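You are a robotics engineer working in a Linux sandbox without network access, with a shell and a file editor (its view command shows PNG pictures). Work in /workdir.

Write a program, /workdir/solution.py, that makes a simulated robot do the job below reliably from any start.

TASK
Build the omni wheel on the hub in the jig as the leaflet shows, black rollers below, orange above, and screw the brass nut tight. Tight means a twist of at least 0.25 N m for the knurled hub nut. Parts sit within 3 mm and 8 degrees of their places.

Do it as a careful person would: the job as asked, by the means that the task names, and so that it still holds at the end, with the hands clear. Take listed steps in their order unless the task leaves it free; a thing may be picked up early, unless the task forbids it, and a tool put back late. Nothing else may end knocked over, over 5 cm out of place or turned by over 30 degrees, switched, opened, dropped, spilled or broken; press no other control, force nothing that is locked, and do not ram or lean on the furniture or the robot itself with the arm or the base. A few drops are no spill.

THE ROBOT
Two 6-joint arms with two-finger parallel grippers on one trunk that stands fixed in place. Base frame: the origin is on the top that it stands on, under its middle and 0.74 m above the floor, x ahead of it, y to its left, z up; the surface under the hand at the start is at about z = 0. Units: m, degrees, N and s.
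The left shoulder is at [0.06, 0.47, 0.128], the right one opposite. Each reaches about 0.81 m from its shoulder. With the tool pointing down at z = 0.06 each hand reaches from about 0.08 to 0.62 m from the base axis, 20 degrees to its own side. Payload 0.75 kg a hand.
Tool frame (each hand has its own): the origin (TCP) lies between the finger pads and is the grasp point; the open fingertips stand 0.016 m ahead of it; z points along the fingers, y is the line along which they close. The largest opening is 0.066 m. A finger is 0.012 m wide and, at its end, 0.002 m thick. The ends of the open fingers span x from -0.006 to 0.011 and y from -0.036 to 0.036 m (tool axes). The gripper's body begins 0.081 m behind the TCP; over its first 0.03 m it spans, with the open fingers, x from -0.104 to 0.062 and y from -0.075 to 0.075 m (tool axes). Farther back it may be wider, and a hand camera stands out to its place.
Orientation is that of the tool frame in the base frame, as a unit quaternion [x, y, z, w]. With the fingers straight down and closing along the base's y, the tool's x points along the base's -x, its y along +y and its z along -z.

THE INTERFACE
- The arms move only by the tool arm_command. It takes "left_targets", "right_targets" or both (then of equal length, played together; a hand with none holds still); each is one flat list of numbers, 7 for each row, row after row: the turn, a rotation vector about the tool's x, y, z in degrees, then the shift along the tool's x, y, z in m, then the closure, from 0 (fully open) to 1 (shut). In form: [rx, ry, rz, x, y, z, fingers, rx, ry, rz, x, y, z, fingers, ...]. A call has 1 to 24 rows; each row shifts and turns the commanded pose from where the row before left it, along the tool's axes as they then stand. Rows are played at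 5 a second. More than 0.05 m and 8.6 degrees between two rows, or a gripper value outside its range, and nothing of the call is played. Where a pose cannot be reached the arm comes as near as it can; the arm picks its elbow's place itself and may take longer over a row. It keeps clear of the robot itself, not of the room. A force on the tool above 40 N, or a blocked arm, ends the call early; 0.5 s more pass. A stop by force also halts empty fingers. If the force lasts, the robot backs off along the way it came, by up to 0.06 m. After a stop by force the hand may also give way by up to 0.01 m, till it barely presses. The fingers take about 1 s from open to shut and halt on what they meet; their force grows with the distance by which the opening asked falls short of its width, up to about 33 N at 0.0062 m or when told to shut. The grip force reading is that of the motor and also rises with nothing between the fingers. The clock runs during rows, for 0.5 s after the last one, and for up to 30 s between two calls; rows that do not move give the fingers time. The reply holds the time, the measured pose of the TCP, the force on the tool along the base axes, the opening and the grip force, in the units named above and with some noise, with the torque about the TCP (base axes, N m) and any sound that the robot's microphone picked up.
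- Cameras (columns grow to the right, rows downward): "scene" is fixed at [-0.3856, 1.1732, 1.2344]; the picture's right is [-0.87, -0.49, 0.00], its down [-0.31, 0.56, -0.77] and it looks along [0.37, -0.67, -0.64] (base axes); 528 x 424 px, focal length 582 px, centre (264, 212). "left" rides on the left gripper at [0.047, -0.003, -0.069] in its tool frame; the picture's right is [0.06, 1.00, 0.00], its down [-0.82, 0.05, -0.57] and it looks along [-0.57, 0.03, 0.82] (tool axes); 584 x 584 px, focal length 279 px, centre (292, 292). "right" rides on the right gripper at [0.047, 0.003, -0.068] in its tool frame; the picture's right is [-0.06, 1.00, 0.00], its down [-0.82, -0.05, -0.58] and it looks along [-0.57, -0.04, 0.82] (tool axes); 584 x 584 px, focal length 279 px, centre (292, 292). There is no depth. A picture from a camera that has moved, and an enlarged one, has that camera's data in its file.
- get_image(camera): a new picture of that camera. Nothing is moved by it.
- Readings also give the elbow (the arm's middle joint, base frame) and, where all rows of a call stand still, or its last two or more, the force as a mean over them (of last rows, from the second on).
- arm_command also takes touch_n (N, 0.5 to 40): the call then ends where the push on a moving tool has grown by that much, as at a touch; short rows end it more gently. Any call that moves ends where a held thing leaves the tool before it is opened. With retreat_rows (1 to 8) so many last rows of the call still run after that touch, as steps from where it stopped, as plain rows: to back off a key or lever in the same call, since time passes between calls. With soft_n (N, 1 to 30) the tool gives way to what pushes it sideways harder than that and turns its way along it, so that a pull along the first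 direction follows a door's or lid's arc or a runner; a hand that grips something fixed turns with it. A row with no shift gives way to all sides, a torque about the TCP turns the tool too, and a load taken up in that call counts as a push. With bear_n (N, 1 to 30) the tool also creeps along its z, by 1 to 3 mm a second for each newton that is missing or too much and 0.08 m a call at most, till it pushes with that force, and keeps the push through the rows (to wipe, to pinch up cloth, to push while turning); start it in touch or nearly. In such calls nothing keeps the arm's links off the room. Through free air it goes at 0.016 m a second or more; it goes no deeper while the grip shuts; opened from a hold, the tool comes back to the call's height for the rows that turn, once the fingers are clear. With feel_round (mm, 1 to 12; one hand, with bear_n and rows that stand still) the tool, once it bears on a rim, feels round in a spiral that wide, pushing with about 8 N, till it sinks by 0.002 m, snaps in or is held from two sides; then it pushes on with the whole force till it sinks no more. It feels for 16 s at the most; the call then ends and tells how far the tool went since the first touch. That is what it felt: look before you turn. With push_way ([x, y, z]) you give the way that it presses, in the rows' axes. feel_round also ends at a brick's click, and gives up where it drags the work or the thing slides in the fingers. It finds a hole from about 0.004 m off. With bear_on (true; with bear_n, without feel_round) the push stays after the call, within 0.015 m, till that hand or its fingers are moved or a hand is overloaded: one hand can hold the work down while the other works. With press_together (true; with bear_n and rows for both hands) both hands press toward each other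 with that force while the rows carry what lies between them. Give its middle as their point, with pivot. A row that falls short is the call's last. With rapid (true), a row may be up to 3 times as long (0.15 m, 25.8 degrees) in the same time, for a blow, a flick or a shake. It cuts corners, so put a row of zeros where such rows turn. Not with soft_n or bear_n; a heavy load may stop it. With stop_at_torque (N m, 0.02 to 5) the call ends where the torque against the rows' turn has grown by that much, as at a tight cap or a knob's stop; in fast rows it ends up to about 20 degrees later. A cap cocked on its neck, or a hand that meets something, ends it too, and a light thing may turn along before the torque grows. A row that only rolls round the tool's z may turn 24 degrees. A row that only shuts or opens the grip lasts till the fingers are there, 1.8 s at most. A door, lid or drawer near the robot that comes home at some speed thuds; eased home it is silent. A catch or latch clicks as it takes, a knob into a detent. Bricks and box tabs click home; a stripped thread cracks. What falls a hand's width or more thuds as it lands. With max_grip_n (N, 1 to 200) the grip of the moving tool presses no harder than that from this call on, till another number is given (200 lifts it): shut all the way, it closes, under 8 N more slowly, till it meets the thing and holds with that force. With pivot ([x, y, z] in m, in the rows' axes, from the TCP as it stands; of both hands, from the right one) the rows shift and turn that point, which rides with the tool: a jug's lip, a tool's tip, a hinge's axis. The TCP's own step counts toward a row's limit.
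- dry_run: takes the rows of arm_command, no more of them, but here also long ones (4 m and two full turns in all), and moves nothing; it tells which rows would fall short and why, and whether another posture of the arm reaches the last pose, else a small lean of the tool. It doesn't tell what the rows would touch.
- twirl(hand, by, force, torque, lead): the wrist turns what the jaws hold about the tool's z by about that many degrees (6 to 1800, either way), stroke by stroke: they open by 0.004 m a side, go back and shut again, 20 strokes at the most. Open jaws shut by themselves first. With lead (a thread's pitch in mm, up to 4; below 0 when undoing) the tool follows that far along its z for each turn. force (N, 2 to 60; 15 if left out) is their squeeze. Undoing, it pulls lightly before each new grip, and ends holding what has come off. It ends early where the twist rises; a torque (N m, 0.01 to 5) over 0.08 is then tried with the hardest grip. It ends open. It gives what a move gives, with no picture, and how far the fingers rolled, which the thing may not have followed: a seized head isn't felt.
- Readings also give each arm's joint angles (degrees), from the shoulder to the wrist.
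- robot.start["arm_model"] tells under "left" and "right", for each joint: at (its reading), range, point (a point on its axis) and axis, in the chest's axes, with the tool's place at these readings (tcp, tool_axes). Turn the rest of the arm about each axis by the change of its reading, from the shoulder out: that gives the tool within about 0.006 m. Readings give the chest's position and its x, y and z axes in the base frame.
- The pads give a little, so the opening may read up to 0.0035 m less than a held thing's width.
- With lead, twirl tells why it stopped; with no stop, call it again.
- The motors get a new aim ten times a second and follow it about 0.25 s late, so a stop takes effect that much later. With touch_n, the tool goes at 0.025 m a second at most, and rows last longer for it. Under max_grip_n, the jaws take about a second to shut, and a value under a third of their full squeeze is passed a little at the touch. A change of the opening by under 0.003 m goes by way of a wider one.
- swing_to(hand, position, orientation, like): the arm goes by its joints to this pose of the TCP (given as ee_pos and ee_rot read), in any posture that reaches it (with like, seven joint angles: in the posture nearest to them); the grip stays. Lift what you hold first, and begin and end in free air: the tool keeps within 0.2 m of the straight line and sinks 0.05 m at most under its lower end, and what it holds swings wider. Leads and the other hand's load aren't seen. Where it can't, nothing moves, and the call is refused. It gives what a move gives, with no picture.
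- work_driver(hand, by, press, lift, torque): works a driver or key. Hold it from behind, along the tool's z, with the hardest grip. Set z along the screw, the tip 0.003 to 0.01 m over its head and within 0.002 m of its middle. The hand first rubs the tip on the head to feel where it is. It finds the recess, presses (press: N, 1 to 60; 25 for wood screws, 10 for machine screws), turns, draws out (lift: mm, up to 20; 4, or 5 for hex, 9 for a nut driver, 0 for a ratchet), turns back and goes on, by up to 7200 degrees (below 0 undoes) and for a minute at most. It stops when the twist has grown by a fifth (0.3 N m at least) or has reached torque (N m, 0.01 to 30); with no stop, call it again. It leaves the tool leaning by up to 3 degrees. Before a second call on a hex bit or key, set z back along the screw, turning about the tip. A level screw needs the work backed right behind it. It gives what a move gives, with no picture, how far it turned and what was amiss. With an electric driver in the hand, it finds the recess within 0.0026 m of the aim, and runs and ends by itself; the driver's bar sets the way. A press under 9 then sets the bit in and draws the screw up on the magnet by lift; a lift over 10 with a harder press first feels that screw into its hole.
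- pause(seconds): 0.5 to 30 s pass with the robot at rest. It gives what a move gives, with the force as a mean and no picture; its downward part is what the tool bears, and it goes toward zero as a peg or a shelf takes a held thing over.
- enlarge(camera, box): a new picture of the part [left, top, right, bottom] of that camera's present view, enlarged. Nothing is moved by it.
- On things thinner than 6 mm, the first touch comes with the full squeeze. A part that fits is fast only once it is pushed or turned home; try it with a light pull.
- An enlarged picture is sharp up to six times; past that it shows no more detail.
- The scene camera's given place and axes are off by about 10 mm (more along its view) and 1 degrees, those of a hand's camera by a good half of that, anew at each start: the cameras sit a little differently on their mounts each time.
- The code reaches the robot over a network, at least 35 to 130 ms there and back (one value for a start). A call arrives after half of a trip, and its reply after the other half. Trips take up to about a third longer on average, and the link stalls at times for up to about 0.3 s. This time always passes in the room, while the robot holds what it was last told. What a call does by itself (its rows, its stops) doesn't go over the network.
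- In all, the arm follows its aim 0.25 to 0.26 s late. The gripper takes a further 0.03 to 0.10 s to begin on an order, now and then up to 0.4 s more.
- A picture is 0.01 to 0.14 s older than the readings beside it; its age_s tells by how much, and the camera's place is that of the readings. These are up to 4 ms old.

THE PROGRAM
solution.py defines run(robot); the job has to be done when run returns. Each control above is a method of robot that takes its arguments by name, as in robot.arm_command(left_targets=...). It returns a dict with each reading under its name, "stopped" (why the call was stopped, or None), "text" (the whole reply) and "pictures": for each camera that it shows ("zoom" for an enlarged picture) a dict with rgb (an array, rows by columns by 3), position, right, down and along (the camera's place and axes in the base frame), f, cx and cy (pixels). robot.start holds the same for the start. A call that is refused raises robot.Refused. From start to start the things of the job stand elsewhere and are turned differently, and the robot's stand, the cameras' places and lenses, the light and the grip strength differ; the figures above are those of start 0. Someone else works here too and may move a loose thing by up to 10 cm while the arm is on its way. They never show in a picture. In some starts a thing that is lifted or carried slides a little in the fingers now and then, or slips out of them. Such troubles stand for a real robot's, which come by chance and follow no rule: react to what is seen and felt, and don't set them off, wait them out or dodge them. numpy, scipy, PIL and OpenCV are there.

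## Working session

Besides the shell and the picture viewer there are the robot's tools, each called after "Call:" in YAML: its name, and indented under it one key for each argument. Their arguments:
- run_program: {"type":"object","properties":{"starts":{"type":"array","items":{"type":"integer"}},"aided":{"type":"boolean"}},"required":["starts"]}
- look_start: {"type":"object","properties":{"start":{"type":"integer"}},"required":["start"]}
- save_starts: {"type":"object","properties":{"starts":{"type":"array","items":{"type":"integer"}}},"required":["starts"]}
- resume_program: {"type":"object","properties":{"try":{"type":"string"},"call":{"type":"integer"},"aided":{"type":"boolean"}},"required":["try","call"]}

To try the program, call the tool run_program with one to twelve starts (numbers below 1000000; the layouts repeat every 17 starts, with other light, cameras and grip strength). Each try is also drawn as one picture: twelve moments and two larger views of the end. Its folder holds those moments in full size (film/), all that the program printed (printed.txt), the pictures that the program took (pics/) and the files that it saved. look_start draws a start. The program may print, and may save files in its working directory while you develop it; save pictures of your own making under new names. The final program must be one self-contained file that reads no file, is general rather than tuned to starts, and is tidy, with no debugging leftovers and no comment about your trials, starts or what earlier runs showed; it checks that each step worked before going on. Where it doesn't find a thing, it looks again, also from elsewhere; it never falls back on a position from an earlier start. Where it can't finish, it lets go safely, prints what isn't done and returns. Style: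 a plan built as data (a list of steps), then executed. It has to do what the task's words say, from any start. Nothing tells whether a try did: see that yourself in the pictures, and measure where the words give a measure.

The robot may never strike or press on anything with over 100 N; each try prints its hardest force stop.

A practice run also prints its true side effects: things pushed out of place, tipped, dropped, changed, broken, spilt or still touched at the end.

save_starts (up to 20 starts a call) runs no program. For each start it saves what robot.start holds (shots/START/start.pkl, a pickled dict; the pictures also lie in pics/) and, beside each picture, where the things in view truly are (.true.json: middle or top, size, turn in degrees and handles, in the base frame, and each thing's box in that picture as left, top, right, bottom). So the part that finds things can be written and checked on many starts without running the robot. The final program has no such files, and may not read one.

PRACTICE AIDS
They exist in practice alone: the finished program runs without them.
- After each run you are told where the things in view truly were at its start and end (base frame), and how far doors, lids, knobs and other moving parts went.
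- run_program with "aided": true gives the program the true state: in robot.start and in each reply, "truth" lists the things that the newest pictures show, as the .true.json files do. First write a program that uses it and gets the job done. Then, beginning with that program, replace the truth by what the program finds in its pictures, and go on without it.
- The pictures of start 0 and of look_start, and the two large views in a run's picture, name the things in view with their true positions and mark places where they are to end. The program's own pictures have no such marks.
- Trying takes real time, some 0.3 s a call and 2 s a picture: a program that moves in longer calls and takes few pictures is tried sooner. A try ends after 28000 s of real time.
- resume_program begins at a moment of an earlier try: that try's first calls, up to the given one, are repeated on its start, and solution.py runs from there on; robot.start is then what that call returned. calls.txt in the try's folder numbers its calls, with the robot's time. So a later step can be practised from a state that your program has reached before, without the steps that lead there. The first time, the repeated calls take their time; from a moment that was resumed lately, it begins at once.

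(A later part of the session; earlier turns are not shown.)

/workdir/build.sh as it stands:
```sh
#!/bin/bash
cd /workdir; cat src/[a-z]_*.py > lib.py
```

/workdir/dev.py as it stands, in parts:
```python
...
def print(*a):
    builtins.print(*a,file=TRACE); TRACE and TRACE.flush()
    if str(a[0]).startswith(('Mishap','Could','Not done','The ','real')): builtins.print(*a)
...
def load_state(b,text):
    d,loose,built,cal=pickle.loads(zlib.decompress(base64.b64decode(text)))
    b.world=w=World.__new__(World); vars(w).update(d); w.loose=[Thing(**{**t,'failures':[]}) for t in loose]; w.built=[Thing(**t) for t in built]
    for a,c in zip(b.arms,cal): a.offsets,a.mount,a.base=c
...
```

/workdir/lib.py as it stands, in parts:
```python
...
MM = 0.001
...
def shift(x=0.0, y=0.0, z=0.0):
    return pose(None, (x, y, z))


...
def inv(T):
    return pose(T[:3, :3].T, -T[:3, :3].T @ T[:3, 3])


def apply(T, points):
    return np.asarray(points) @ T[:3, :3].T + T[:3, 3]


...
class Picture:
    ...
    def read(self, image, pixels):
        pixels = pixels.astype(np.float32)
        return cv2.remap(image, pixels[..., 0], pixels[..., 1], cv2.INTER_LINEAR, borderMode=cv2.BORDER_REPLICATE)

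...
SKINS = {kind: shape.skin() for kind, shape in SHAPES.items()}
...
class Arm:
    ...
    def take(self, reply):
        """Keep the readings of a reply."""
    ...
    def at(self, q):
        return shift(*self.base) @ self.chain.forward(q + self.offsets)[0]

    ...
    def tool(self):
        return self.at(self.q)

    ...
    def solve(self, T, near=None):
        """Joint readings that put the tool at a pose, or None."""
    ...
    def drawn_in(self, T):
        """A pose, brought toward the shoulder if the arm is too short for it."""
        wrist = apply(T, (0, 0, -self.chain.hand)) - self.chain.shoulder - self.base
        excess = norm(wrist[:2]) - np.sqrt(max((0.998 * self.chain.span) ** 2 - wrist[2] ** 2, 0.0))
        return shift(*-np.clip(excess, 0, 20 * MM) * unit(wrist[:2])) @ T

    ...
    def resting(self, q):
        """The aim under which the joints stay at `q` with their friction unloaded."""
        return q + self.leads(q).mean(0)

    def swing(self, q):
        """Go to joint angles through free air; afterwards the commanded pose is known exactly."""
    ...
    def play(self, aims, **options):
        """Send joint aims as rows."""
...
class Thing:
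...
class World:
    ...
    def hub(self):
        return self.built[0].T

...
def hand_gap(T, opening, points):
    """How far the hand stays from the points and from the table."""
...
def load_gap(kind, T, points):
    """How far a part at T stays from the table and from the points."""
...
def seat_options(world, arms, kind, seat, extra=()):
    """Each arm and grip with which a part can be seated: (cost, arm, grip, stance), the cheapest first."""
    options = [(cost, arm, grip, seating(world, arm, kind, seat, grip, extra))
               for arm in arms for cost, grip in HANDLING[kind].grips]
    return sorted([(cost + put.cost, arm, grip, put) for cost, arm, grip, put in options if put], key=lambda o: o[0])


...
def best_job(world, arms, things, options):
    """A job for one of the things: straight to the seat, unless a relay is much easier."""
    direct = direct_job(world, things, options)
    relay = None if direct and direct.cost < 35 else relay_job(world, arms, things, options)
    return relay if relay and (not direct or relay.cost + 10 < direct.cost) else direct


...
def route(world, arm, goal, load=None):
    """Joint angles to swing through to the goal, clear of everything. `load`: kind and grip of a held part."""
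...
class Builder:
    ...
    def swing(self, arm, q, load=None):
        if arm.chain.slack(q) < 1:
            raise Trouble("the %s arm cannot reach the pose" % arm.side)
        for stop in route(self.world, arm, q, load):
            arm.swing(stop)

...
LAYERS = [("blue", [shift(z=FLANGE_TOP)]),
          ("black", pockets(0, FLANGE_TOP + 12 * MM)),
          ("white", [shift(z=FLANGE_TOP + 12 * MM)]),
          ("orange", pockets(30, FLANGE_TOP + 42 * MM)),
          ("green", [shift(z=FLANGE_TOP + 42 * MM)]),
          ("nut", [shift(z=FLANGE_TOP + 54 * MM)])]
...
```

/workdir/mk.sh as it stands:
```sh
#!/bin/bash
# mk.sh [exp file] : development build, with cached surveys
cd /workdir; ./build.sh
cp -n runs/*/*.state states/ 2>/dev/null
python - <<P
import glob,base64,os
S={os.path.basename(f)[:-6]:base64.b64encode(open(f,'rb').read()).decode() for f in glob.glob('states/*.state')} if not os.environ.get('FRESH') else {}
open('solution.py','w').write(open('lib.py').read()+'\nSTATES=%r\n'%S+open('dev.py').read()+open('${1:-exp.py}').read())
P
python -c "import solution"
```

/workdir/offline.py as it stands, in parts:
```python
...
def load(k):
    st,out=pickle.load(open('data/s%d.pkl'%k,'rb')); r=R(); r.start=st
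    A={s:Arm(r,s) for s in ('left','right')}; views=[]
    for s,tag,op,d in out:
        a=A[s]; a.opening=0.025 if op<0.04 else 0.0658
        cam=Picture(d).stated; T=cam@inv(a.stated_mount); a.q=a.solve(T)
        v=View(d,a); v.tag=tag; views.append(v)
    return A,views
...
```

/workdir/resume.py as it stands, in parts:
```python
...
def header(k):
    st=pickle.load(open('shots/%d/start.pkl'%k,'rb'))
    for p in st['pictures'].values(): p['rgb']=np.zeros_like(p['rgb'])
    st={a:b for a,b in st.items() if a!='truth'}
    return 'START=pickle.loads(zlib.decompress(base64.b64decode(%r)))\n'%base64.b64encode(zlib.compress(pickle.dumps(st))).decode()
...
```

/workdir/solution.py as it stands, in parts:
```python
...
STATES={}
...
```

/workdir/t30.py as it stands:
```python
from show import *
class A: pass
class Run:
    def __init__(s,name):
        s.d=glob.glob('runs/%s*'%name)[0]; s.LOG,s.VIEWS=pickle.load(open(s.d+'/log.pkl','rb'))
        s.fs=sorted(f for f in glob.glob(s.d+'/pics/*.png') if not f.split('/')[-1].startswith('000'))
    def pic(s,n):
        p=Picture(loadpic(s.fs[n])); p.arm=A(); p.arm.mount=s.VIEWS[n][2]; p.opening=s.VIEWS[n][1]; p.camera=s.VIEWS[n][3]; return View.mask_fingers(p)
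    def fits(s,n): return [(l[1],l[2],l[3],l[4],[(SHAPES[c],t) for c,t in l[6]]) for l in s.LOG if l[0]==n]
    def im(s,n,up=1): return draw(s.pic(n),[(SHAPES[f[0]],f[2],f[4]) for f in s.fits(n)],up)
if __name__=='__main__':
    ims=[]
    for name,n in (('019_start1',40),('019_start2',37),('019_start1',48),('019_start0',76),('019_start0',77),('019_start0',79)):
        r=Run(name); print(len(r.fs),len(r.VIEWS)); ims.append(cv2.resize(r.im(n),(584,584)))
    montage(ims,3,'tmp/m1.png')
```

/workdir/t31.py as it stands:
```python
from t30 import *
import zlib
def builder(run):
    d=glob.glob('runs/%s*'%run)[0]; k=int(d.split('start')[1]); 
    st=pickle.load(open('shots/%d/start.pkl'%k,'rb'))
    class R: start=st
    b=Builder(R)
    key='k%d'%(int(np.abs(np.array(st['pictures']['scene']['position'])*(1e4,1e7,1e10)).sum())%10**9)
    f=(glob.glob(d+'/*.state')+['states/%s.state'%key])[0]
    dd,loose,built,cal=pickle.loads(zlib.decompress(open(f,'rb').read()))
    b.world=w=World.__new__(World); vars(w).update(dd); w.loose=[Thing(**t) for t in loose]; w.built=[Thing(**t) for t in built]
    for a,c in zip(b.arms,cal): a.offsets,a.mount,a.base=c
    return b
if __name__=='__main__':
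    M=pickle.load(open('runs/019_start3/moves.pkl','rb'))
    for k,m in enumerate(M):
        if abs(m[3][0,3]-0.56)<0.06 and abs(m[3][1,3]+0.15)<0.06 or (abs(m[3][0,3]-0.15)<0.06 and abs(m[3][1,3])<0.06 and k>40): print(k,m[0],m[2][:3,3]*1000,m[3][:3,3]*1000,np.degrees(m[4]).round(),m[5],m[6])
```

Call:
run_program:
  starts: [12,13,14,15]
  aided: true

```text
start 12: the program ran to its end; ended at 1266 s after 665 calls; force stops 0; side effects: none; picture: runs/032_start12/film.png
truly, at the start (base frame, m): slotted plate middle [0.182, 0.137, 0.006], turned -72.0 degrees; middle plate middle [0.141, -0.075, 0.015], turned -96.0 degrees; cover plate middle [0.372, -0.212, 0.006], turned -98.0 degrees; wheel roller middle [0.483, 0.176, 0.013], turned -178.0 degrees; wheel roller middle [0.376, 0.164, 0.013], turned -172.0 degrees; wheel roller middle [0.462, 0.008, 0.013], turned -136.0 degrees; wheel roller middle [0.429, 0.441, 0.013], turned -40.0 degrees; wheel roller middle [0.225, 0.485, 0.013], turned -99.0 degrees; wheel roller middle [0.382, 0.264, 0.013], turned -161.0 degrees; wheel roller middle [0.158, -0.217, 0.013], turned -110.0 degrees; wheel roller middle [0.206, -0.492, 0.013], turned 132.0 degrees; wheel roller middle [0.48, -0.497, 0.013], turned -147.0 degrees; wheel roller middle [0.344, -0.496, 0.013], turned 104.0 degrees; wheel roller middle [0.517, -0.282, 0.013], turned 51.0 degrees; wheel roller middle [0.422, -0.43, 0.013], turned 95.0 degrees; knurled hub nut middle [0.343, 0.102, 0.007], turned -35.0 degrees
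truly, at the end (base frame, m): slotted plate middle [0.33, -0.01, 0.041], turned 150.0 degrees; middle plate middle [0.33, -0.01, 0.062], turned 149.0 degrees; cover plate middle [0.366, -0.151, 0.006], turned -102.0 degrees; wheel roller middle [0.33, -0.073, 0.044], turned 180.0 degrees; wheel roller middle [0.276, -0.041, 0.044], turned 120.0 degrees; wheel roller middle [0.331, 0.053, 0.044], turned 0.0 degrees; wheel roller middle [0.385, 0.021, 0.044], turned 119.0 degrees; wheel roller middle [0.276, 0.022, 0.044], turned 60.0 degrees; wheel roller middle [0.301, 0.045, 0.074], turned -151.0 degrees; wheel roller middle [0.363, 0.044, 0.074], turned -31.0 degrees; wheel roller middle [0.297, -0.063, 0.074], turned 148.0 degrees; wheel roller middle [0.361, -0.065, 0.074], turned -151.0 degrees; wheel roller middle [0.267, -0.009, 0.074], turned 89.0 degrees; wheel roller middle [0.393, -0.012, 0.074], turned 89.0 degrees; knurled hub nut middle [0.343, 0.102, 0.007], turned -35.0 degrees; roller board middle [0.305, -0.37, 0.006], turned -90.0 degrees
Mishap: test drop of the blue part
Mishap: test drop of the black part
Mishap: test drop of the white part
Mishap: test drop of the orange part
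Mishap: test drop of the green part
Could not put in the green plate (1 of 1): the green part could not be put in.
Could not put in the green plate (1 of 1): the green part could not be put in.
Could not put in the green plate (1 of 1): the green part could not be put in.
Not done: put in the green plate (1 of 1); put in the nut (1 of 1); screw the nut tight.
real 1615 s

start 13: the program ran to its end; ended at 877 s after 473 calls; force stops 2, the hardest at 40 N; side effects: none; picture: runs/032_start13/film.png
truly, at the start (base frame, m): slotted plate middle [0.164, 0.22, 0.006], turned -116.0 degrees; middle plate middle [0.252, -0.089, 0.015], turned -92.0 degrees; cover plate middle [0.429, -0.099, 0.006], turned -97.0 degrees; wheel roller middle [0.344, 0.255, 0.013], turned 2.0 degrees; wheel roller middle [0.309, 0.45, 0.022], turned -93.0 degrees; wheel roller middle [0.313, 0.279, 0.013], turned -145.0 degrees; wheel roller middle [0.191, 0.545, 0.013], turned -108.0 degrees; wheel roller middle [0.475, 0.245, 0.013], turned -41.0 degrees; wheel roller middle [0.428, 0.312, 0.013], turned 34.0 degrees; wheel roller middle [0.474, -0.281, 0.013], turned -1.0 degrees; wheel roller middle [0.291, -0.362, 0.013], turned -111.0 degrees; wheel roller middle [0.211, 0.042, 0.013], turned -114.0 degrees; wheel roller middle [0.16, -0.336, 0.013], turned -99.0 degrees; wheel roller middle [0.562, -0.25, 0.013], turned -149.0 degrees; wheel roller middle [0.419, -0.397, 0.013], turned 53.0 degrees; knurled hub nut middle [0.451, 0.041, 0.007], turned 87.0 degrees
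truly, at the end (base frame, m): slotted plate middle [0.33, 0.09, 0.041], turned -92.0 degrees; middle plate middle [0.33, 0.09, 0.062], turned 146.0 degrees; cover plate middle [0.33, 0.09, 0.083], turned -153.0 degrees; wheel roller middle [0.332, 0.152, 0.044], turned -2.0 degrees; wheel roller middle [0.328, 0.027, 0.044], turned -3.0 degrees; wheel roller middle [0.277, 0.123, 0.044], turned 57.0 degrees; wheel roller middle [0.382, 0.056, 0.044], turned 58.0 degrees; wheel roller middle [0.274, 0.06, 0.044], turned -62.0 degrees; wheel roller middle [0.386, 0.118, 0.044], turned -62.0 degrees; wheel roller middle [0.295, 0.037, 0.074], turned -33.0 degrees; wheel roller middle [0.365, 0.143, 0.074], turned -33.0 degrees; wheel roller middle [0.302, 0.146, 0.074], turned -153.0 degrees; wheel roller middle [0.393, 0.087, 0.074], turned 87.0 degrees; wheel roller middle [0.267, 0.094, 0.074], turned -93.0 degrees; wheel roller middle [0.357, 0.034, 0.074], turned 26.0 degrees; knurled hub nut middle [0.33, 0.09, 0.096], turned 45.0 degrees
Mishap: test drop of the blue part
Mishap: test drop of the black part
Mishap: test drop of the white part
Mishap: test drop of the orange part
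Mishap: test drop of the green part
Mishap: test drop of the nut part
Mishap: the right arm was stopped: stopped (right hand): the force on the tool passed its limit at 40 N (the readings are from after the stop); the commanded pose is now the measured one
Mishap: the right arm was stopped: stopped (right hand): the force on the tool passed its limit at 40 N (the readings are from after the stop); the commanded pose is now the measured one
The nut is down and took a twist of 0.52 N m.
The wheel is built and the nut is tight.
real 1262 s

start 14: the program ran to its end; ended at 1789 s after 1208 calls; force stops 0; side effects: none; picture: runs/032_start14/film.png
truly, at the start (base frame, m): slotted plate middle [0.167, 0.167, 0.006], turned 160.0 degrees; middle plate middle [0.191, -0.077, 0.015], turned 136.0 degrees; cover plate middle [0.445, -0.014, 0.006], turned 84.0 degrees; wheel roller middle [0.475, 0.517, 0.013], turned -75.0 degrees; wheel roller middle [0.474, 0.43, 0.013], turned 55.0 degrees; wheel roller middle [0.369, 0.522, 0.013], turned -59.0 degrees; wheel roller middle [0.431, 0.154, 0.013], turned -23.0 degrees; wheel roller middle [0.445, 0.244, 0.013], turned -62.0 degrees; wheel roller middle [0.376, 0.321, 0.021], turned 164.0 degrees; wheel roller middle [0.174, -0.247, 0.013], turned -44.0 degrees; wheel roller middle [0.286, -0.324, 0.013], turned 32.0 degrees; wheel roller middle [0.124, -0.345, 0.013], turned 70.0 degrees; wheel roller middle [0.451, -0.322, 0.013], turned -68.0 degrees; wheel roller middle [0.356, -0.366, 0.013], turned 1.0 degrees; wheel roller middle [0.37, -0.142, 0.021], turned -1.0 degrees; knurled hub nut middle [0.482, 0.316, 0.007], turned 13.0 degrees
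truly, at the end (base frame, m): slotted plate middle [0.33, 0.09, 0.041], turned -150.0 degrees; middle plate middle [0.367, -0.036, 0.042], turned 167.0 degrees; cover plate middle [0.464, -0.031, 0.006], turned 120.0 degrees; wheel roller middle [0.385, 0.059, 0.044], turned -120.0 degrees; wheel roller middle [0.329, 0.027, 0.044], turned 0.0 degrees; wheel roller middle [0.276, 0.059, 0.044], turned -60.0 degrees; wheel roller middle [0.33, 0.153, 0.044], turned 0.0 degrees; wheel roller middle [0.275, 0.123, 0.044], turned -120.0 degrees; wheel roller middle [0.384, 0.122, 0.044], turned -61.0 degrees; wheel roller middle [0.174, -0.247, 0.013], turned -44.0 degrees; wheel roller middle [0.286, -0.324, 0.013], turned 32.0 degrees; wheel roller middle [0.124, -0.345, 0.013], turned 70.0 degrees; wheel roller middle [0.451, -0.322, 0.013], turned -68.0 degrees; wheel roller middle [0.356, -0.366, 0.013], turned 1.0 degrees; wheel roller middle [0.37, -0.142, 0.021], turned -1.0 degrees; knurled hub nut middle [0.482, 0.316, 0.007], turned 13.0 degrees
Mishap: test drop of the blue part
Mishap: test drop of the black part
Mishap: test drop of the white part
Could not put in the white plate (1 of 1): the white part could not be put in.
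Could not put in the white plate (1 of 1): the white part could not be put in.
Could not put in the white plate (1 of 1): the white part could not be put in.
Not done: put in the white plate (1 of 1); put in the orange roller (1 of 6); put in the orange roller (2 of 6); put in the orange roller (3 of 6); put in the orange roller (4 of 6); put in the orange roller (5 of 6); put in the orange roller (6 of 6); check the orange rollers; put in the green plate (1 of 1); put in the nut (1 of 1); screw the nut tight.
real 2086 s

start 15: the program ran to its end; ended at 837 s after 422 calls; force stops 0; side effects: none; picture: runs/032_start15/film.png
truly, at the start (base frame, m): slotted plate middle [0.386, 0.139, 0.006], turned -12.0 degrees; middle plate middle [0.159, -0.045, 0.015], turned -89.0 degrees; cover plate middle [0.451, -0.229, 0.006], turned -87.0 degrees; wheel roller middle [0.195, 0.29, 0.021], turned 19.0 degrees; wheel roller middle [0.461, 0.414, 0.013], turned -75.0 degrees; wheel roller middle [0.483, 0.309, 0.013], turned 96.0 degrees; wheel roller middle [0.385, 0.478, 0.013], turned -122.0 degrees; wheel roller middle [0.395, 0.29, 0.015], turned -158.0 degrees; wheel roller middle [0.231, 0.446, 0.013], turned 155.0 degrees; wheel roller middle [0.092, -0.253, 0.021], turned -45.0 degrees; wheel roller middle [0.569, -0.269, 0.013], turned -74.0 degrees; wheel roller middle [0.191, -0.185, 0.021], turned 90.0 degrees; wheel roller middle [0.358, -0.39, 0.013], turned 102.0 degrees; wheel roller middle [0.284, -0.45, 0.013], turned 98.0 degrees; wheel roller middle [0.476, -0.4, 0.013], turned 69.0 degrees; knurled hub nut middle [0.4, -0.026, 0.007], turned -108.0 degrees
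truly, at the end (base frame, m): slotted plate middle [0.33, -0.01, 0.041], turned -152.0 degrees; middle plate middle [0.33, -0.01, 0.062], turned 149.0 degrees; cover plate middle [0.33, -0.01, 0.083], turned 28.0 degrees; wheel roller middle [0.275, -0.04, 0.044], turned -62.0 degrees; wheel roller middle [0.331, 0.053, 0.044], turned -1.0 degrees; wheel roller middle [0.277, 0.023, 0.044], turned 58.0 degrees; wheel roller middle [0.385, 0.02, 0.044], turned 119.0 degrees; wheel roller middle [0.383, -0.043, 0.044], turned 59.0 degrees; wheel roller middle [0.329, -0.072, 0.044], turned -2.0 degrees; wheel roller middle [0.363, 0.044, 0.074], turned 149.0 degrees; wheel roller middle [0.393, -0.01, 0.074], turned -91.0 degrees; wheel roller middle [0.267, -0.008, 0.074], turned 89.0 degrees; wheel roller middle [0.361, -0.065, 0.074], turned -151.0 degrees; wheel roller middle [0.298, -0.064, 0.074], turned 149.0 degrees; wheel roller middle [0.3, 0.045, 0.074], turned 29.0 degrees; knurled hub nut middle [0.33, -0.01, 0.096], turned 105.0 degrees
Mishap: test drop of the blue part
Mishap: test drop of the black part
Mishap: test drop of the white part
Mishap: test drop of the orange part
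Mishap: test drop of the green part
Mishap: test drop of the nut part
The nut is down and took a twist of 0.62 N m.
The wheel is built and the nut is tight.
real 1176 s
```

```bash
cd /workdir; for s in 12 14; do echo == $s; grep -v '^    [mP] \|^     roll\|judge.*OK\|HEARD.*torque' runs/032_start$s/trace.txt | grep -A9 "TEST drop green\|TEST drop white" | cut -c1-150 | tail -14; done; echo == 13; grep -v '^     roll\|judge.*OK' runs/032_start13/trace.txt | grep -A22 "TEST drop nut" | cut -c1-170; grep -h -A3 "TEST drop" runs/032*/trace.txt | grep "TEST\|true" | grep -v "roller.*0.0[47]4\]" | cut -c1-110 | head -70
```

```text
== 12
     true wheel roller [0.185, -0.229, 0.013] -121.0 111
Mishap: test drop of the orange part
SEAT orange right cost 4 from [ 182.8 -228.4   11.7] lean 9/8 v56 call 215 t444
--
TEST drop green at [ 346.7 -103.   133.9] call 333
     true slotted plate [0.33, -0.01, 0.041] 150.0 0
     true middle plate [0.33, -0.01, 0.062] 149.0 0
     true cover plate [0.366, -0.151, 0.006] -102.0 0
     true wheel roller [0.33, -0.073, 0.044] 180.0 158
     true wheel roller [0.297, -0.063, 0.074] 148.0 4
     true wheel roller [0.361, -0.065, 0.074] -151.0 98
     true wheel roller [0.393, -0.012, 0.074] 89.0 14
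     true hex hub [0.33, -0.01, 0.057] -91.0 0
Mishap: test drop of the green part
== 14
TEST drop white at [363.1  29.7 128.8] call 167
     true slotted plate [0.33, 0.09, 0.041] -150.0 0
     true middle plate [0.367, -0.036, 0.042] 167.0 25
     true wheel roller [0.385, 0.059, 0.044] -120.0 89
     true wheel roller [0.329, 0.027, 0.044] 0.0 87
     true wheel roller [0.276, 0.059, 0.044] -60.0 21
     true hex hub [0.33, 0.09, 0.057] -90.0 0
Mishap: test drop of the white part
  search white v43-58 missing 1
   judge v59 white None 0.18 0.19 0.80 NOT-IN
== 13
TEST drop nut at [450.5  41.5  54.9] call 361
     true slotted plate [0.33, 0.09, 0.041] -91.0 0
     true middle plate [0.33, 0.09, 0.062] 148.0 0
     true cover plate [0.33, 0.09, 0.083] -150.0 0
     true wheel roller [0.33, 0.027, 0.044] -1.0 32
     true wheel roller [0.383, 0.058, 0.044] 59.0 6
     true wheel roller [0.385, 0.12, 0.044] -61.0 14
     true wheel roller [0.393, 0.089, 0.074] 88.0 8
     true wheel roller [0.361, 0.035, 0.074] 28.0 55
     true knurled hub nut [0.433, 0.037, 0.007] 82.0 0
Mishap: test drop of the nut part
RELAY nut right cost 27 from [434.3  34.9  -0.6] lean 21/20 v95 call 368 t878
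  HEARD call 376 [('stops so far', '1, the hardest at 40 N'), ('stopped (right hand)', 'the force on the tool passed its limit at 40 N (the readings are from after the st
Mishap: the right arm was stopped: stopped (right hand): the force on the tool passed its limit at 40 N (the readings are from after the stop); the commanded pose is now 
  HEARD call 377 [('stops so far', '1, the hardest at 40 N')]
  HEARD call 379 [('stops so far', '1, the hardest at 40 N')]
  HEARD call 380 [('stops so far', '1, the hardest at 40 N')]
  HEARD call 381 [('stops so far', '1, the hardest at 40 N')]
RELAY nut right cost 43 from [433.7  37.    0.4] lean 21/20 v97 call 381 t914
  HEARD call 382 [('stops so far', '1, the hardest at 40 N')]
  HEARD call 384 [('stops so far', '1, the hardest at 40 N')]
  HEARD call 385 [('stops so far', '1, the hardest at 40 N')]
  HEARD call 386 [('stops so far', '1, the hardest at 40 N')]
TEST drop blue at [182.5 134.7  54.3] call 15
     true slotted plate [0.192, 0.143, 0.006] -71.0 0
TEST drop black at [430.5 260.5  67.3] call 58
     true wheel roller [0.483, 0.176, 0.013] -178.0 0
     true wheel roller [0.376, 0.164, 0.013] -172.0 0
     true wheel roller [0.437, 0.263, 0.013] -22.0 3
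TEST drop white at [134.2 -77.6 113.6] call 175
     true middle plate [0.141, -0.074, 0.015] -97.0 0
TEST drop orange at [ 155.2 -217.4   78.1] call 208
     true wheel roller [0.185, -0.229, 0.013] -121.0 111
TEST drop green at [ 346.7 -103.   133.9] call 333
     true slotted plate [0.33, -0.01, 0.041] 150.0 0
     true middle plate [0.33, -0.01, 0.062] 149.0 0
     true cover plate [0.366, -0.151, 0.006] -102.0 0
TEST drop blue at [167.8 221.7 134.2] call 9
     true slotted plate [0.166, 0.217, 0.006] -116.0 0
TEST drop black at [356.  181.3  72. ] call 42
     true slotted plate [0.33, 0.091, 0.041] -90.0 0
     true wheel roller [0.344, 0.255, 0.013] 2.0 69
     true wheel roller [0.313, 0.279, 0.013] -145.0 0
TEST drop white at [326.7  67.8 138.3] call 150
     true slotted plate [0.33, 0.09, 0.041] -88.0 0
     true middle plate [0.282, -0.054, 0.015] 21.0 0
TEST drop orange at [264.4  93.6 127.9] call 196
     true slotted plate [0.33, 0.09, 0.041] -89.0 0
     true middle plate [0.33, 0.09, 0.062] 150.0 0
TEST drop green at [365.   42.  129.4] call 317
     true slotted plate [0.33, 0.09, 0.041] -91.0 0
     true middle plate [0.33, 0.09, 0.062] 147.0 0
     true cover plate [0.39, -0.058, 0.006] -140.0 0
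TEST drop nut at [450.5  41.5  54.9] call 361
     true slotted plate [0.33, 0.09, 0.041] -91.0 0
     true middle plate [0.33, 0.09, 0.062] 148.0 0
     true cover plate [0.33, 0.09, 0.083] -150.0 0
TEST drop blue at [210.4 139.3 195. ] call 10
     true slotted plate [0.215, 0.143, 0.006] 138.0 0
TEST drop black at [355.2 214.   72.5] call 47
     true slotted plate [0.33, 0.09, 0.041] -150.0 0
     true wheel roller [0.431, 0.154, 0.013] -23.0 0
     true wheel roller [0.445, 0.244, 0.013] -62.0 0
TEST drop white at [363.1  29.7 128.8] call 167
     true slotted plate [0.33, 0.09, 0.041] -150.0 0
     true middle plate [0.367, -0.036, 0.042] 167.0 25
TEST drop blue at [394.8 140.5  54.7] call 22
     true slotted plate [0.393, 0.143, 0.006] -12.0 0
TEST drop black at [432.3 279.3  71.8] call 57
     true wheel roller [0.483, 0.309, 0.013] 96.0 0
     true wheel roller [0.394, 0.294, 0.015] -156.0 22
TEST drop white at [159.7 -42.   86.3] call 171
     true middle plate [0.159, -0.044, 0.015] -89.0 0
TEST drop orange at [ 479.2 -375.7   63.3] call 204
     true wheel roller [0.358, -0.39, 0.013] 102.0 0
     true wheel roller [0.484, -0.374, 0.013] 73.0 0
     true knurled hub nut [0.425, -0.353, 0.007] -60.0 0
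TEST drop green at [302.2 -64.3 183.9] call 317
     true slotted plate [0.33, -0.01, 0.041] -150.0 0
     true middle plate [0.33, -0.01, 0.062] 151.0 0
TEST drop nut at [ 422.3 -338.5   46.2] call 352
     true knurled hub nut [0.417, -0.339, 0.007] -50.0 0
```

View /workdir/runs/032_start12/film.png

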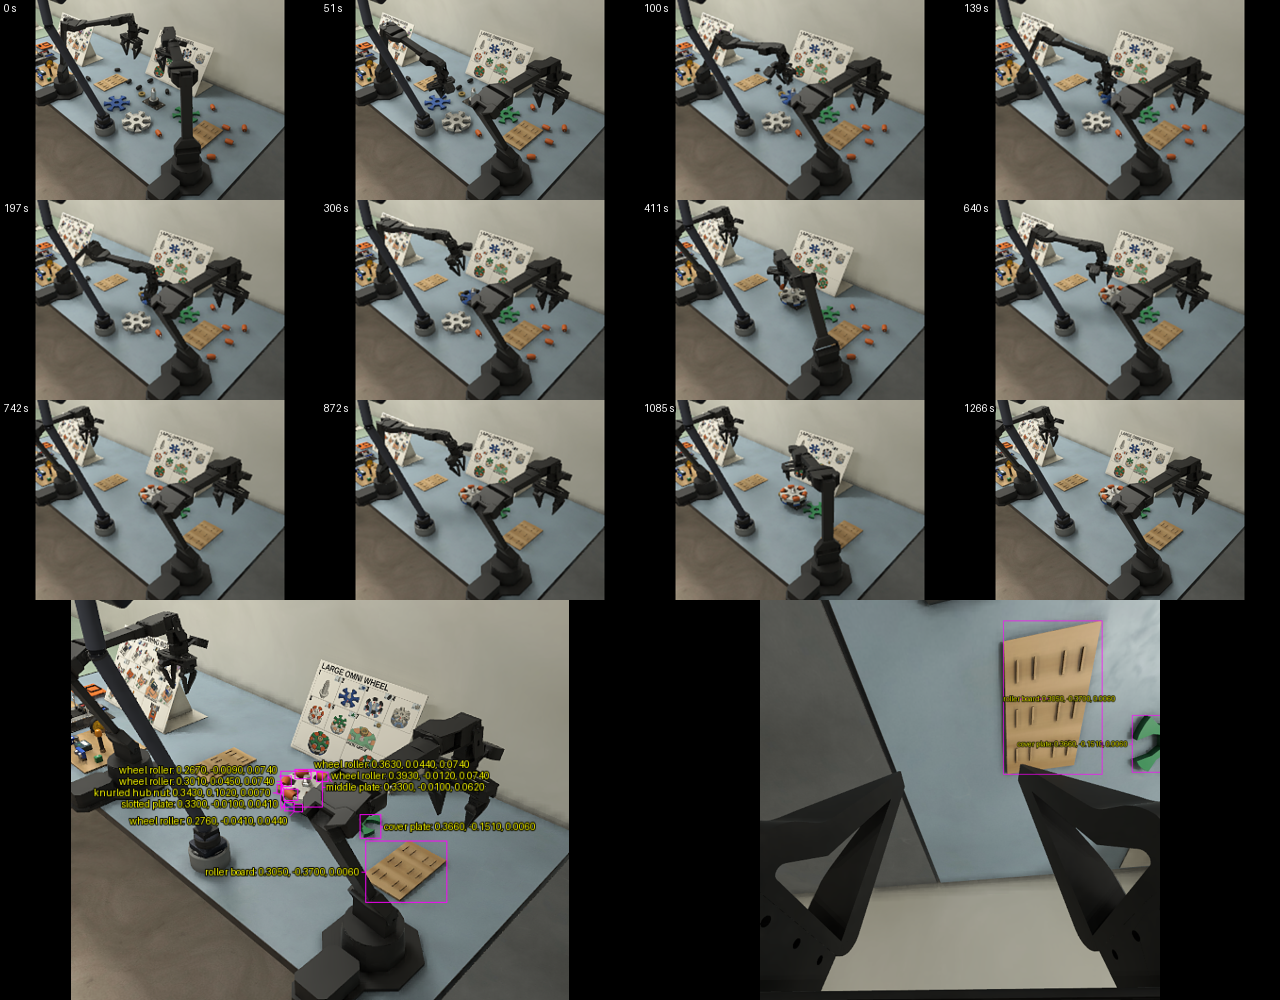

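```bash
cd /workdir; sed -n 366,400p runs/032_start13/calls.txt | tr '\n' ';'; echo; grep -v '^     roll\|judge.*OK\|stops so far.*N.)]$' runs/032_start13/trace.txt | grep -A30 "test drop of the nut" | cut -c1-150 | head -16; cat show.py; python show.py 032_start13 95-100 3 420
```

```text
366 641.3 s arm_command;367 642.2 s swing_to;368 642.2 s get_image;369 650.5 s swing_to;370 653.0 s swing_to;371 654.4 s arm_command;372 654.4 s get_image;373 658.0 s arm_command;374 659.7 s arm_command;375 661.7 s arm_command;376 663.5 s swing_to;377 664.5 s swing_to;378 664.5 s get_image;379 667.4 s arm_command;380 668.5 s arm_command;381 671.0 s arm_command;382 677.3 s swing_to;383 677.3 s get_image;384 680.9 s arm_command;385 682.1 s arm_command;386 684.1 s arm_command;387 685.8 s swing_to;388 686.8 s swing_to;389 686.9 s get_image;390 689.5 s arm_command;391 690.7 s arm_command;392 693.1 s arm_command;393 699.3 s swing_to;394 699.4 s get_image;395 703.2 s arm_command;396 704.4 s arm_command;397 706.4 s arm_command;398 708.0 s swing_to;399 710.5 s swing_to;400 710.6 s get_image;
Mishap: test drop of the nut part
RELAY nut right cost 27 from [434.3  34.9  -0.6] lean 21/20 v95 call 368 t878
  HEARD call 376 [('stops so far', '1, the hardest at 40 N'), ('stopped (right hand)', 'the force on the tool passed its limit at 40 N (the readings a
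Mishap: the right arm was stopped: stopped (right hand): the force on the tool passed its limit at 40 N (the readings are from after the stop); the co
RELAY nut right cost 43 from [433.7  37.    0.4] lean 21/20 v97 call 381 t914
  HEARD call 387 [('stops so far', '2, the hardest at 40 N'), ('stopped (right hand)', 'the force on the tool passed its limit at 40 N (the readings a
Mishap: the right arm was stopped: stopped (right hand): the force on the tool passed its limit at 40 N (the readings are from after the stop); the co
RELAY nut right cost 56 from [433.8  36.9   0.9] lean 21/20 v99 call 392 t952
SEAT nut left cost 0 from [150.   6.   0.] lean 0/0 v101 call 403 t981
    m v102 (0.9 -0.7 40.6) 1.8deg s0.84/0.90 Fz-2 [-2.2 -0.1  0.3 -0.7 -0.3 -0. ]
    m v103 (0.9 1.3 22.6) 0.2deg s0.80/0.88 Fz0 [-2.3 -0.1  0.4 -0.7 -0.2  0. ]
    m v104 (-0.4 1.6 21.1) 0.1deg s0.83/0.89 Fz-5 [-2.3 -0.1  0.5 -0.7 -0.6 -0. ]
    m v105 (-0.5 2.5 22.2) 0.6deg s0.83/0.89 Fz-5 [-2.3 -0.1  0.4 -0.5 -0.3  0. ]
   nut v107 h7.2 s0.86/0.91
   nut v108 h5.3 s0.88/0.91
   nut v109 h3.1 s0.87/0.91
from tools import *
from lib import *
import sys,glob
def show(run,nos,cols=4,size=480,fits=True,out='tmp/m1.png'):
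    d=glob.glob('runs/%s*'%run)[0]; LOG,VIEWS=pickle.load(open(d+'/log.pkl','rb'))
    fs=sorted(f for f in glob.glob(d+'/pics/*.png') if not f.split('/')[-1].startswith('000'))
    fs=fs[len(fs)-len(VIEWS):]; ims=[]
    for n in nos:
        p=Picture(loadpic(fs[n])); items=[(SHAPES[l[1]],l[3],[(SHAPES[c],t) for c,t in l[6]]) for l in LOG if l[0]==n] if fits else []
        im=draw(p,items,1); ims.append(cv2.resize(im,(size,size),interpolation=cv2.INTER_AREA if im.shape[0]>size else cv2.INTER_CUBIC))
    montage(ims,cols,out,1.0,labels=list(nos))
if __name__=='__main__':
    a=sys.argv; nos=[]
    for x in a[2].split(','):
        nos+=list(range(int(x.split('-')[0]),int(x.split('-')[-1])+1))
    show(a[1],nos,int(a[3]) if len(a)>3 else 4,int(a[4]) if len(a)>4 else 480,len(a)<=5)
```

View /workdir/tmp/m1.png

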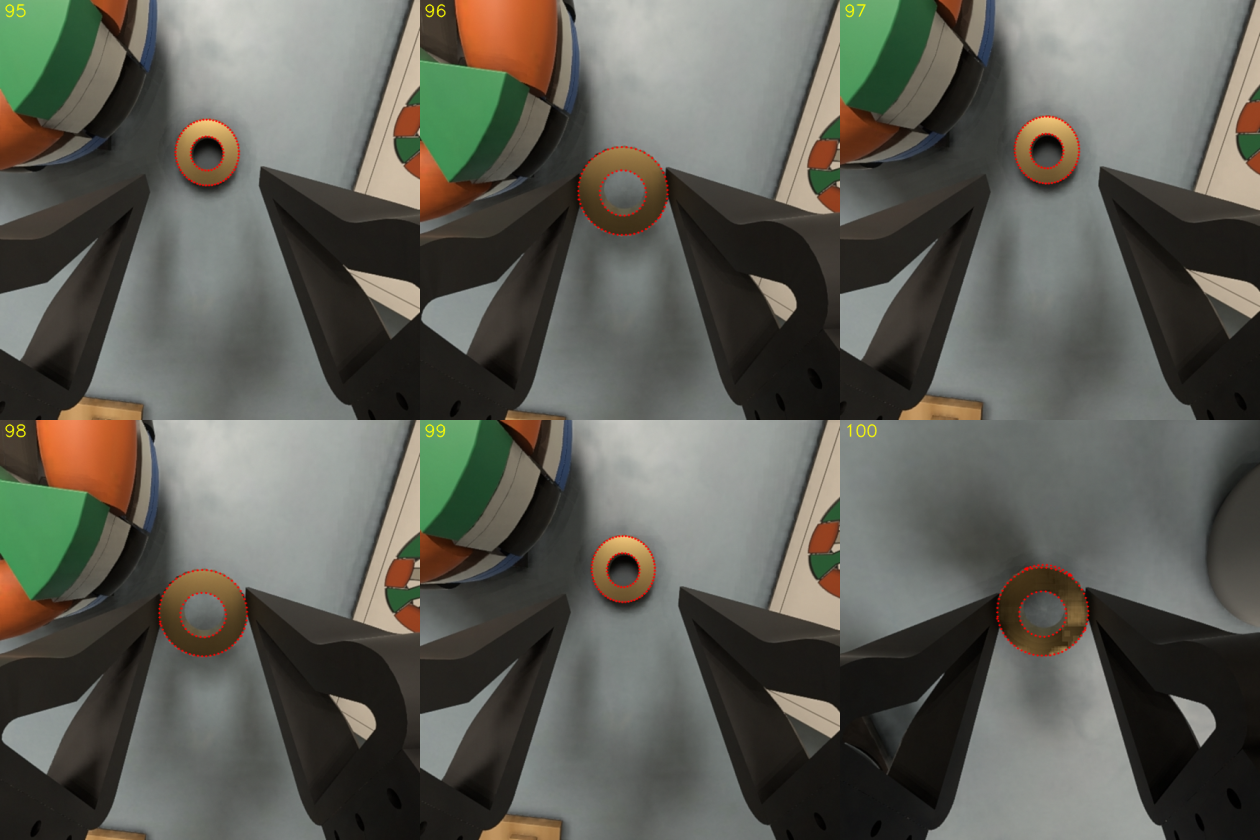

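```bash
cd /workdir; export OMP_NUM_THREADS=1 OPENBLAS_NUM_THREADS=1; ls runs/032_start13 runs/032_start13/film | head -30; cat runs/032_start13/printed.txt | cut -c1-300 | head -12; cat > t50.py <<'P'
from t31 import *
d='runs/032_start13'
M=pickle.load(open(d+'/moves.pkl','rb'))
for k,m in enumerate(M):
    if m[0]=='right' and k>len(M)-45: print(k,m[0],(m[1][:3,3]*1000).round(),(m[3][:3,3]*1000).round(),np.degrees(m[4]).round(),m[5],m[6])
P
python t50.py; ls shots
```

```text
runs/032_start13:
calls.txt
film
film.png
log.pkl
moves.pkl
pics
printed.txt
solution.py
trace.txt

runs/032_start13/film:
00_0s.png
01_34s.png
02_67s.png
03_108s.png
04_163s.png
05_230s.png
06_335s.png
07_469s.png
08_597s.png
09_671s.png
10_785s.png
11_877s.png
Mishap: test drop of the blue part
Mishap: test drop of the black part
Mishap: test drop of the white part
Mishap: test drop of the orange part
Mishap: test drop of the green part
Mishap: test drop of the nut part
Mishap: the right arm was stopped: stopped (right hand): the force on the tool passed its limit at 40 N (the readings are from after the stop); the commanded pose is now the measured one
Mishap: the right arm was stopped: stopped (right hand): the force on the tool passed its limit at 40 N (the readings are from after the stop); the commanded pose is now the measured one
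The nut is down and took a twist of 0.52 N m.
The wheel is built and the nut is tight.
real 1262 s
86 right [ 400. -103.   17.] [ 400. -105.   61.] [ 45.  30.  80.   5.  66. 119.] 1.0 0.0139
87 right [327.  44. 144.] [330.  44. 130.] [ 62.  46.  37.   2.  89. 149.] 1.0 0.0139
88 right [330.  44. 130.] [331.  44. 111.] [ 62.  46.  42.   2.  85. 149.] 1.0 0.0139
89 right [331.  44. 111.] [331.  44. 103.] [ 62.  45.  44.   2.  83. 149.] 1.0 0.0139
90 right [331.  44. 103.] [332.  44. 114.] [ 62.  46.  41.   2.  86. 149.] 1.0 0.0139
91 right [332.  44. 114.] [331.  44. 102.] [ 62.  45.  45.   2.  83. 149.] 1.0 0.0139
92 right [331.  44. 102.] [331.  43. 113.] [ 62.  46.  41.   1.  86. 149.] 1.0 0.0139
93 right [331.  43. 113.] [332.  44. 102.] [ 62.  46.  44.   2.  83. 148.] 1.0 0.0139
94 right [332.  44. 102.] [331.  44. 110.] [ 62.  47.  40.   1.  87. 149.] 1.0 0.0139
95 right [331.  44. 110.] [330.  44.  97.] [ 62.  46.  43.   1.  84. 151.] 1.0 0.0139
96 right [330.  44.  97.] [331.  45.  96.] [ 62.  47.  43.   1.  84. 149.] 1.0 0.0139
97 right [332.  45.  98.] [331.  39. 152.] [ 62.  47.  32.   1.  94. 149.] 0.6818181818181819 0.0208
101 right [437.  15.  63.] [435.  33.  20.] [ 49.  56.  41.  16.  70. 121.] 0.19090909090909092 0.0536
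102 right [436.  34.  20.] [436.  34.  66.] [ 49.  55.  35.  15.  77. 123.] 1.0 0.0401
103 right [434.  34.  64.] [435.  33.  21.] [ 49.  56.  41.  15.  69. 121.] 1.0 0.0401
104 right [435.  34.  22.] [439.  16.  70.] [ 48.  50.  43.  15.  73. 120.] 0.19090909090909092 0.0532
105 right [437.  14.  62.] [434.  34.  22.] [ 49.  56.  41.  16.  70. 121.] 0.19090909090909092 0.0532
106 right [435.  35.  22.] [435.  34.  68.] [ 49.  55.  35.  15.  77. 123.] 1.0 0.0403
107 right [435.  33.  64.] [434.  36.  22.] [ 50.  56.  42.  15.  69. 121.] 1.0 0.0403
108 right [434.  35.  22.] [436.  17.  69.] [ 48.  49.  45.  14.  72. 121.] 0.19090909090909092 0.0534
109 right [439.  14.  64.] [435.  34.  19.] [ 49.  56.  41.  16.  69. 121.] 0.19090909090909092 0.0534
110 right [435.  34.  17.] [435.  33.  60.] [ 49.  55.  36.  15.  76. 123.] 1.0 0.0403
111 right [149.   6.  44.] [151.  10.  20.] [80. 45. 61. -1. 89. -3.] 1.0 0.0402
112 right [151.  10.  20.] [154.  23.  71.] [ 80.  46.  49.  -1. 100.  -3.] 0.2212121212121212 0.051
0
1
10
11
12
13
14
15
16
2
3
4
5
6
7
8
9
```

```bash
cd /workdir; export OMP_NUM_THREADS=1 OPENBLAS_NUM_THREADS=1; cat > t50.py <<'P'
from t31 import *
np.set_printoptions(precision=0,suppress=True,linewidth=200)
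d='runs/032_start13'
M=pickle.load(open(d+'/moves.pkl','rb'))
b=builder('031_start13'); w=b.world; w.loose=[]
for kind,seats in LAYERS[:-1]: w.built+=[Thing(kind,w.hub@s) for s in seats]
arm=b.arms[1]; arm.opening=0.04
th=Thing('nut',shift(.4343,.0349,-.0006)); w.loose=[th]
opts=seat_options(w,b.arms,'nut',w.hub@LAYERS[-1][1][0])
for rep in range(3):
    w.loose=[th]
    j=best_job(w,b.arms,[th],opts); print('cost',j.cost,'put',j.put.part[:3,3]*1000,np.degrees(arm.solve(j.take.tool)))
    w.loose=[]; th.failures.append((j.arm,j.grip))
    arm.q=M[102][4]; goal=arm.solve(arm.drawn_in(shift(*j.put.rise)@j.put.part@j.grip))
    r=route(w,arm,goal,('nut',j.grip)); 
    wheel=np.vstack([apply(t.T,SKINS[t.kind]) for t in w.built])
    for a,c in zip([arm.q]+r,r):
        print(' leg',np.degrees(a),np.degrees(c))
        for f in np.linspace(0,1,9):
            q=a+(c-a)*f; T=arm.at(q); print('    ',T[:3,3]*1000,'hand/wheel %.0f hand/fixed %.0f load %.0f'%(hand_gap(T,.04,wheel)/MM,hand_gap(T,.04,w.fixed)/MM,load_gap('nut',T@inv(j.grip),wheel)/MM))
    if rep==0: break
P
python t50.py; ls runs/032_start13/pics | tail -32 | head -14; cat runs/032_start13/pics/$(ls runs/032_start13/pics | grep json | tail -17 | head -1) | head -c 600
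```

```text
cost 29.909483448706276 put [150.   6.   0.] [ 49.  57.  41.  15.  70. 122.]
 leg [ 49.  55.  35.  15.  77. 123.] [ 48.  42.  29.  15.  95. 128.]
     [436.  34.  66.] hand/wheel 11 hand/fixed 43 load 20
     [433.  31.  86.] hand/wheel 14 hand/fixed 52 load 21
     [431.  27. 106.] hand/wheel 13 hand/fixed 59 load 21
     [428.  23. 125.] hand/wheel 27 hand/fixed 67 load 21
     [424.  18. 145.] hand/wheel 47 hand/fixed 75 load 38
     [420.  13. 164.] hand/wheel 61 hand/fixed 86 load 57
     [416.   7. 183.] hand/wheel 80 hand/fixed 97 load 76
     [411.   1. 202.] hand/wheel 100 hand/fixed 108 load 85
     [406.  -6. 220.] hand/wheel 119 hand/fixed 117 load 99
 leg [ 48.  42.  29.  15.  95. 128.] [ 80.  47.  51.  -2. 102.  -2.]
     [406.  -6. 220.] hand/wheel 119 hand/fixed 117 load 99
     [374.   7. 196.] hand/wheel 93 hand/fixed 98 load 69
     [342.  17. 174.] hand/wheel 65 hand/fixed 87 load 47
     [309.  23. 152.] hand/wheel 38 hand/fixed 111 load 36
     [276.  27. 132.] hand/wheel 24 hand/fixed 116 load 22
     [243.  27. 113.] hand/wheel 32 hand/fixed 97 load 13
     [211.  24.  95.] hand/wheel 34 hand/fixed 73 load 39
     [180.  18.  78.] hand/wheel 13 hand/fixed 32 load 58
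     [151.  10.  63.] hand/wheel 8 hand/fixed 30 load 45
429_right.json
429_right.png
435_right.json
435_right.png
440_right.json
440_right.png
447_right.json
447_right.png
454_left.json
454_left.png
460_left.json
460_left.png
462_left.json
462_left.png
{"position": [0.4254, 0.0571, 0.1421], "right": [0.9824, 0.1864, 0.0133], "down": [0.1765, -0.9487, 0.2622], "along": [0.0615, -0.2552, -0.9649], "f": 279.1, "cx": 292.0, "cy": 292.0, "age_s": 0.027}
```

```bash
cd /workdir; cat resume.py | head -40; ls runs/031_start13/*.state; python show.py 032_start14 42-58 6 300
```

```text
import pickle,base64,zlib,sys,numpy as np
def header(k):
    st=pickle.load(open('shots/%d/start.pkl'%k,'rb'))
    for p in st['pictures'].values(): p['rgb']=np.zeros_like(p['rgb'])
    st={a:b for a,b in st.items() if a!='truth'}
    return 'START=pickle.loads(zlib.decompress(base64.b64decode(%r)))\n'%base64.b64encode(zlib.compress(pickle.dumps(st))).decode()
if __name__=='__main__': print(header(int(sys.argv[1])))
runs/031_start13/k13647789.state
```

View /workdir/tmp/m1.png

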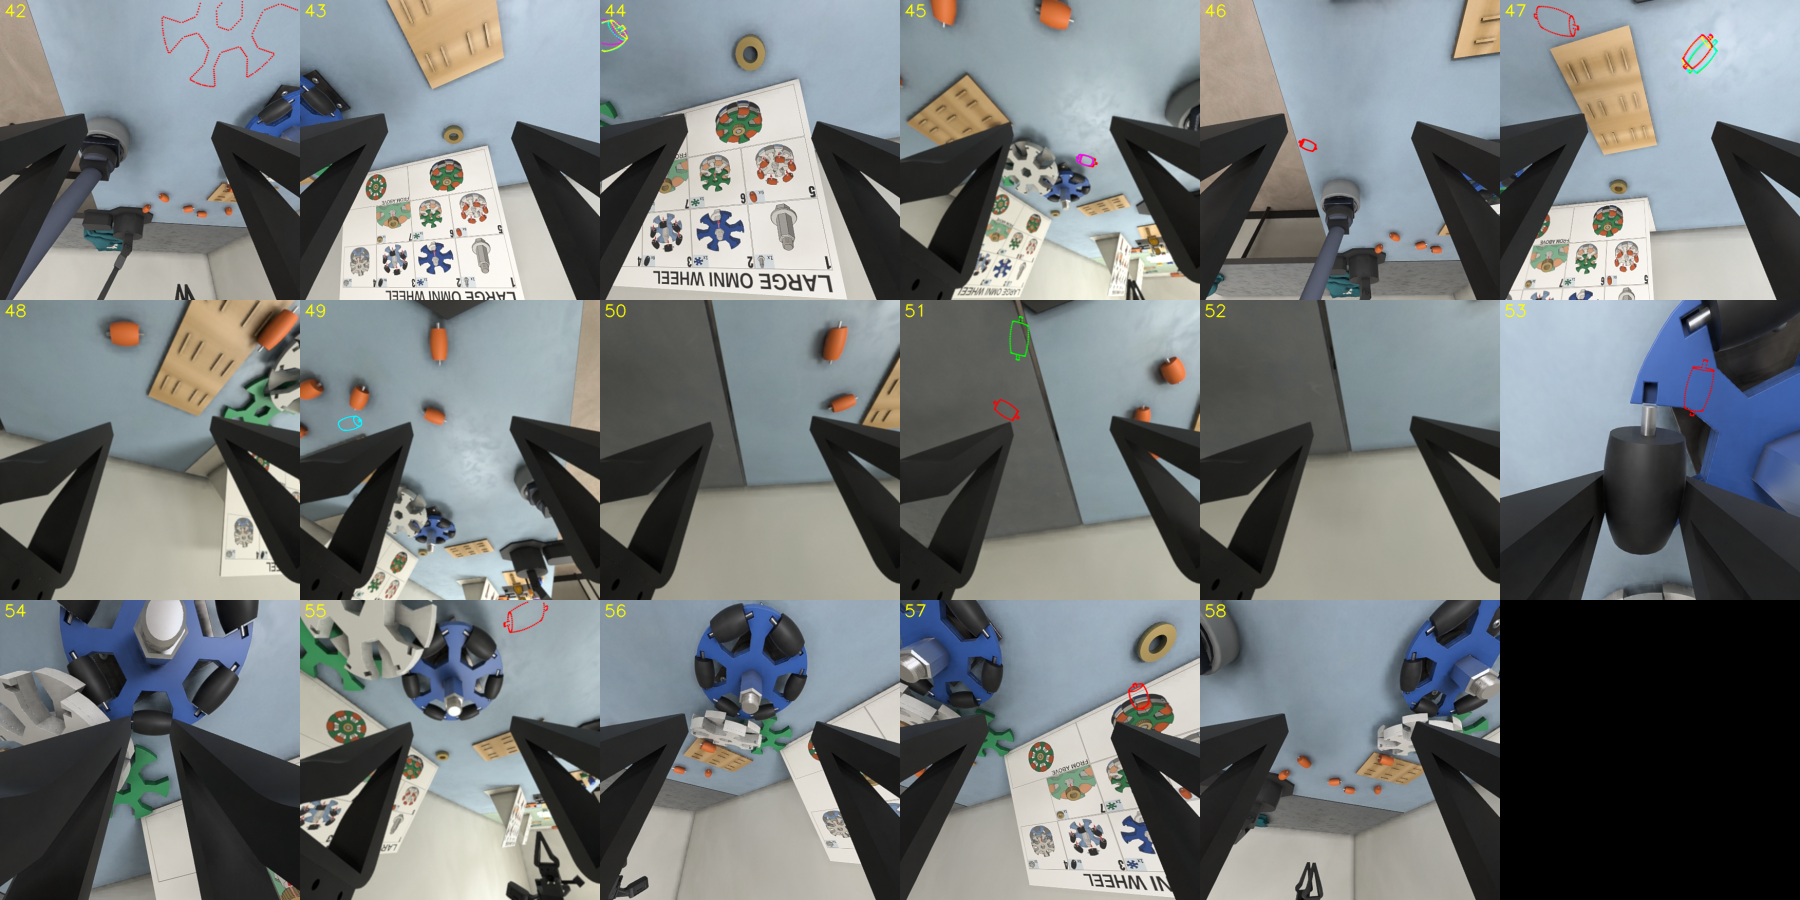

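```bash
cd /workdir; cat > tmp/exp_stop.py <<'P'

def run(robot):
    class R:
        start=START; Refused=robot.Refused
        def __getattr__(s,n): return getattr(robot,n)
    b=Builder(R()); load_state(b,STATES['k13647789']); arm=b.arms[1]; arm.take(robot.start); arm.closure=1.0; arm.aim=arm.resting(arm.q)
    P=builtins.print
    def show(tag):
        r=arm.reply; P(tag,np.degrees(arm.q),arm.tool[:3,3]*1000,'F',r['right_contact_force'],'T',r['right_torque'],r['time_s'],(r['stopped'] or '')[:60])
    show('start'); q0=arm.q.copy()
    goal=np.radians([48,42,29,15,95,128.])
    for rep in range(2):
        try: arm.swing(goal)
        except Trouble as t: P(arm.reply['text'][:500])
        show('swing')
        r=robot.get_image(camera='right'); P([(t['name'],t['centre'],t['yaw'],t.get('tilt')) for t in r.get('truth',[]) if 'plate' in t['name'] or 'hub' in t['name']])
        try: arm.swing(q0)
        except Trouble as t: P(t)
        show('back')
    for f in np.linspace(0,1,9)[1:]:
        try: arm.play([arm.resting(q0+f*(goal-q0))])
        except Trouble as t: P(t)
        show('row')
P
python - <<'P'
from resume import header
open('exp_stop.py','w').write('\n'+header(13)+open('tmp/exp_stop.py').read())
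P
./mk.sh exp_stop.py
```

```text
(no output)
```

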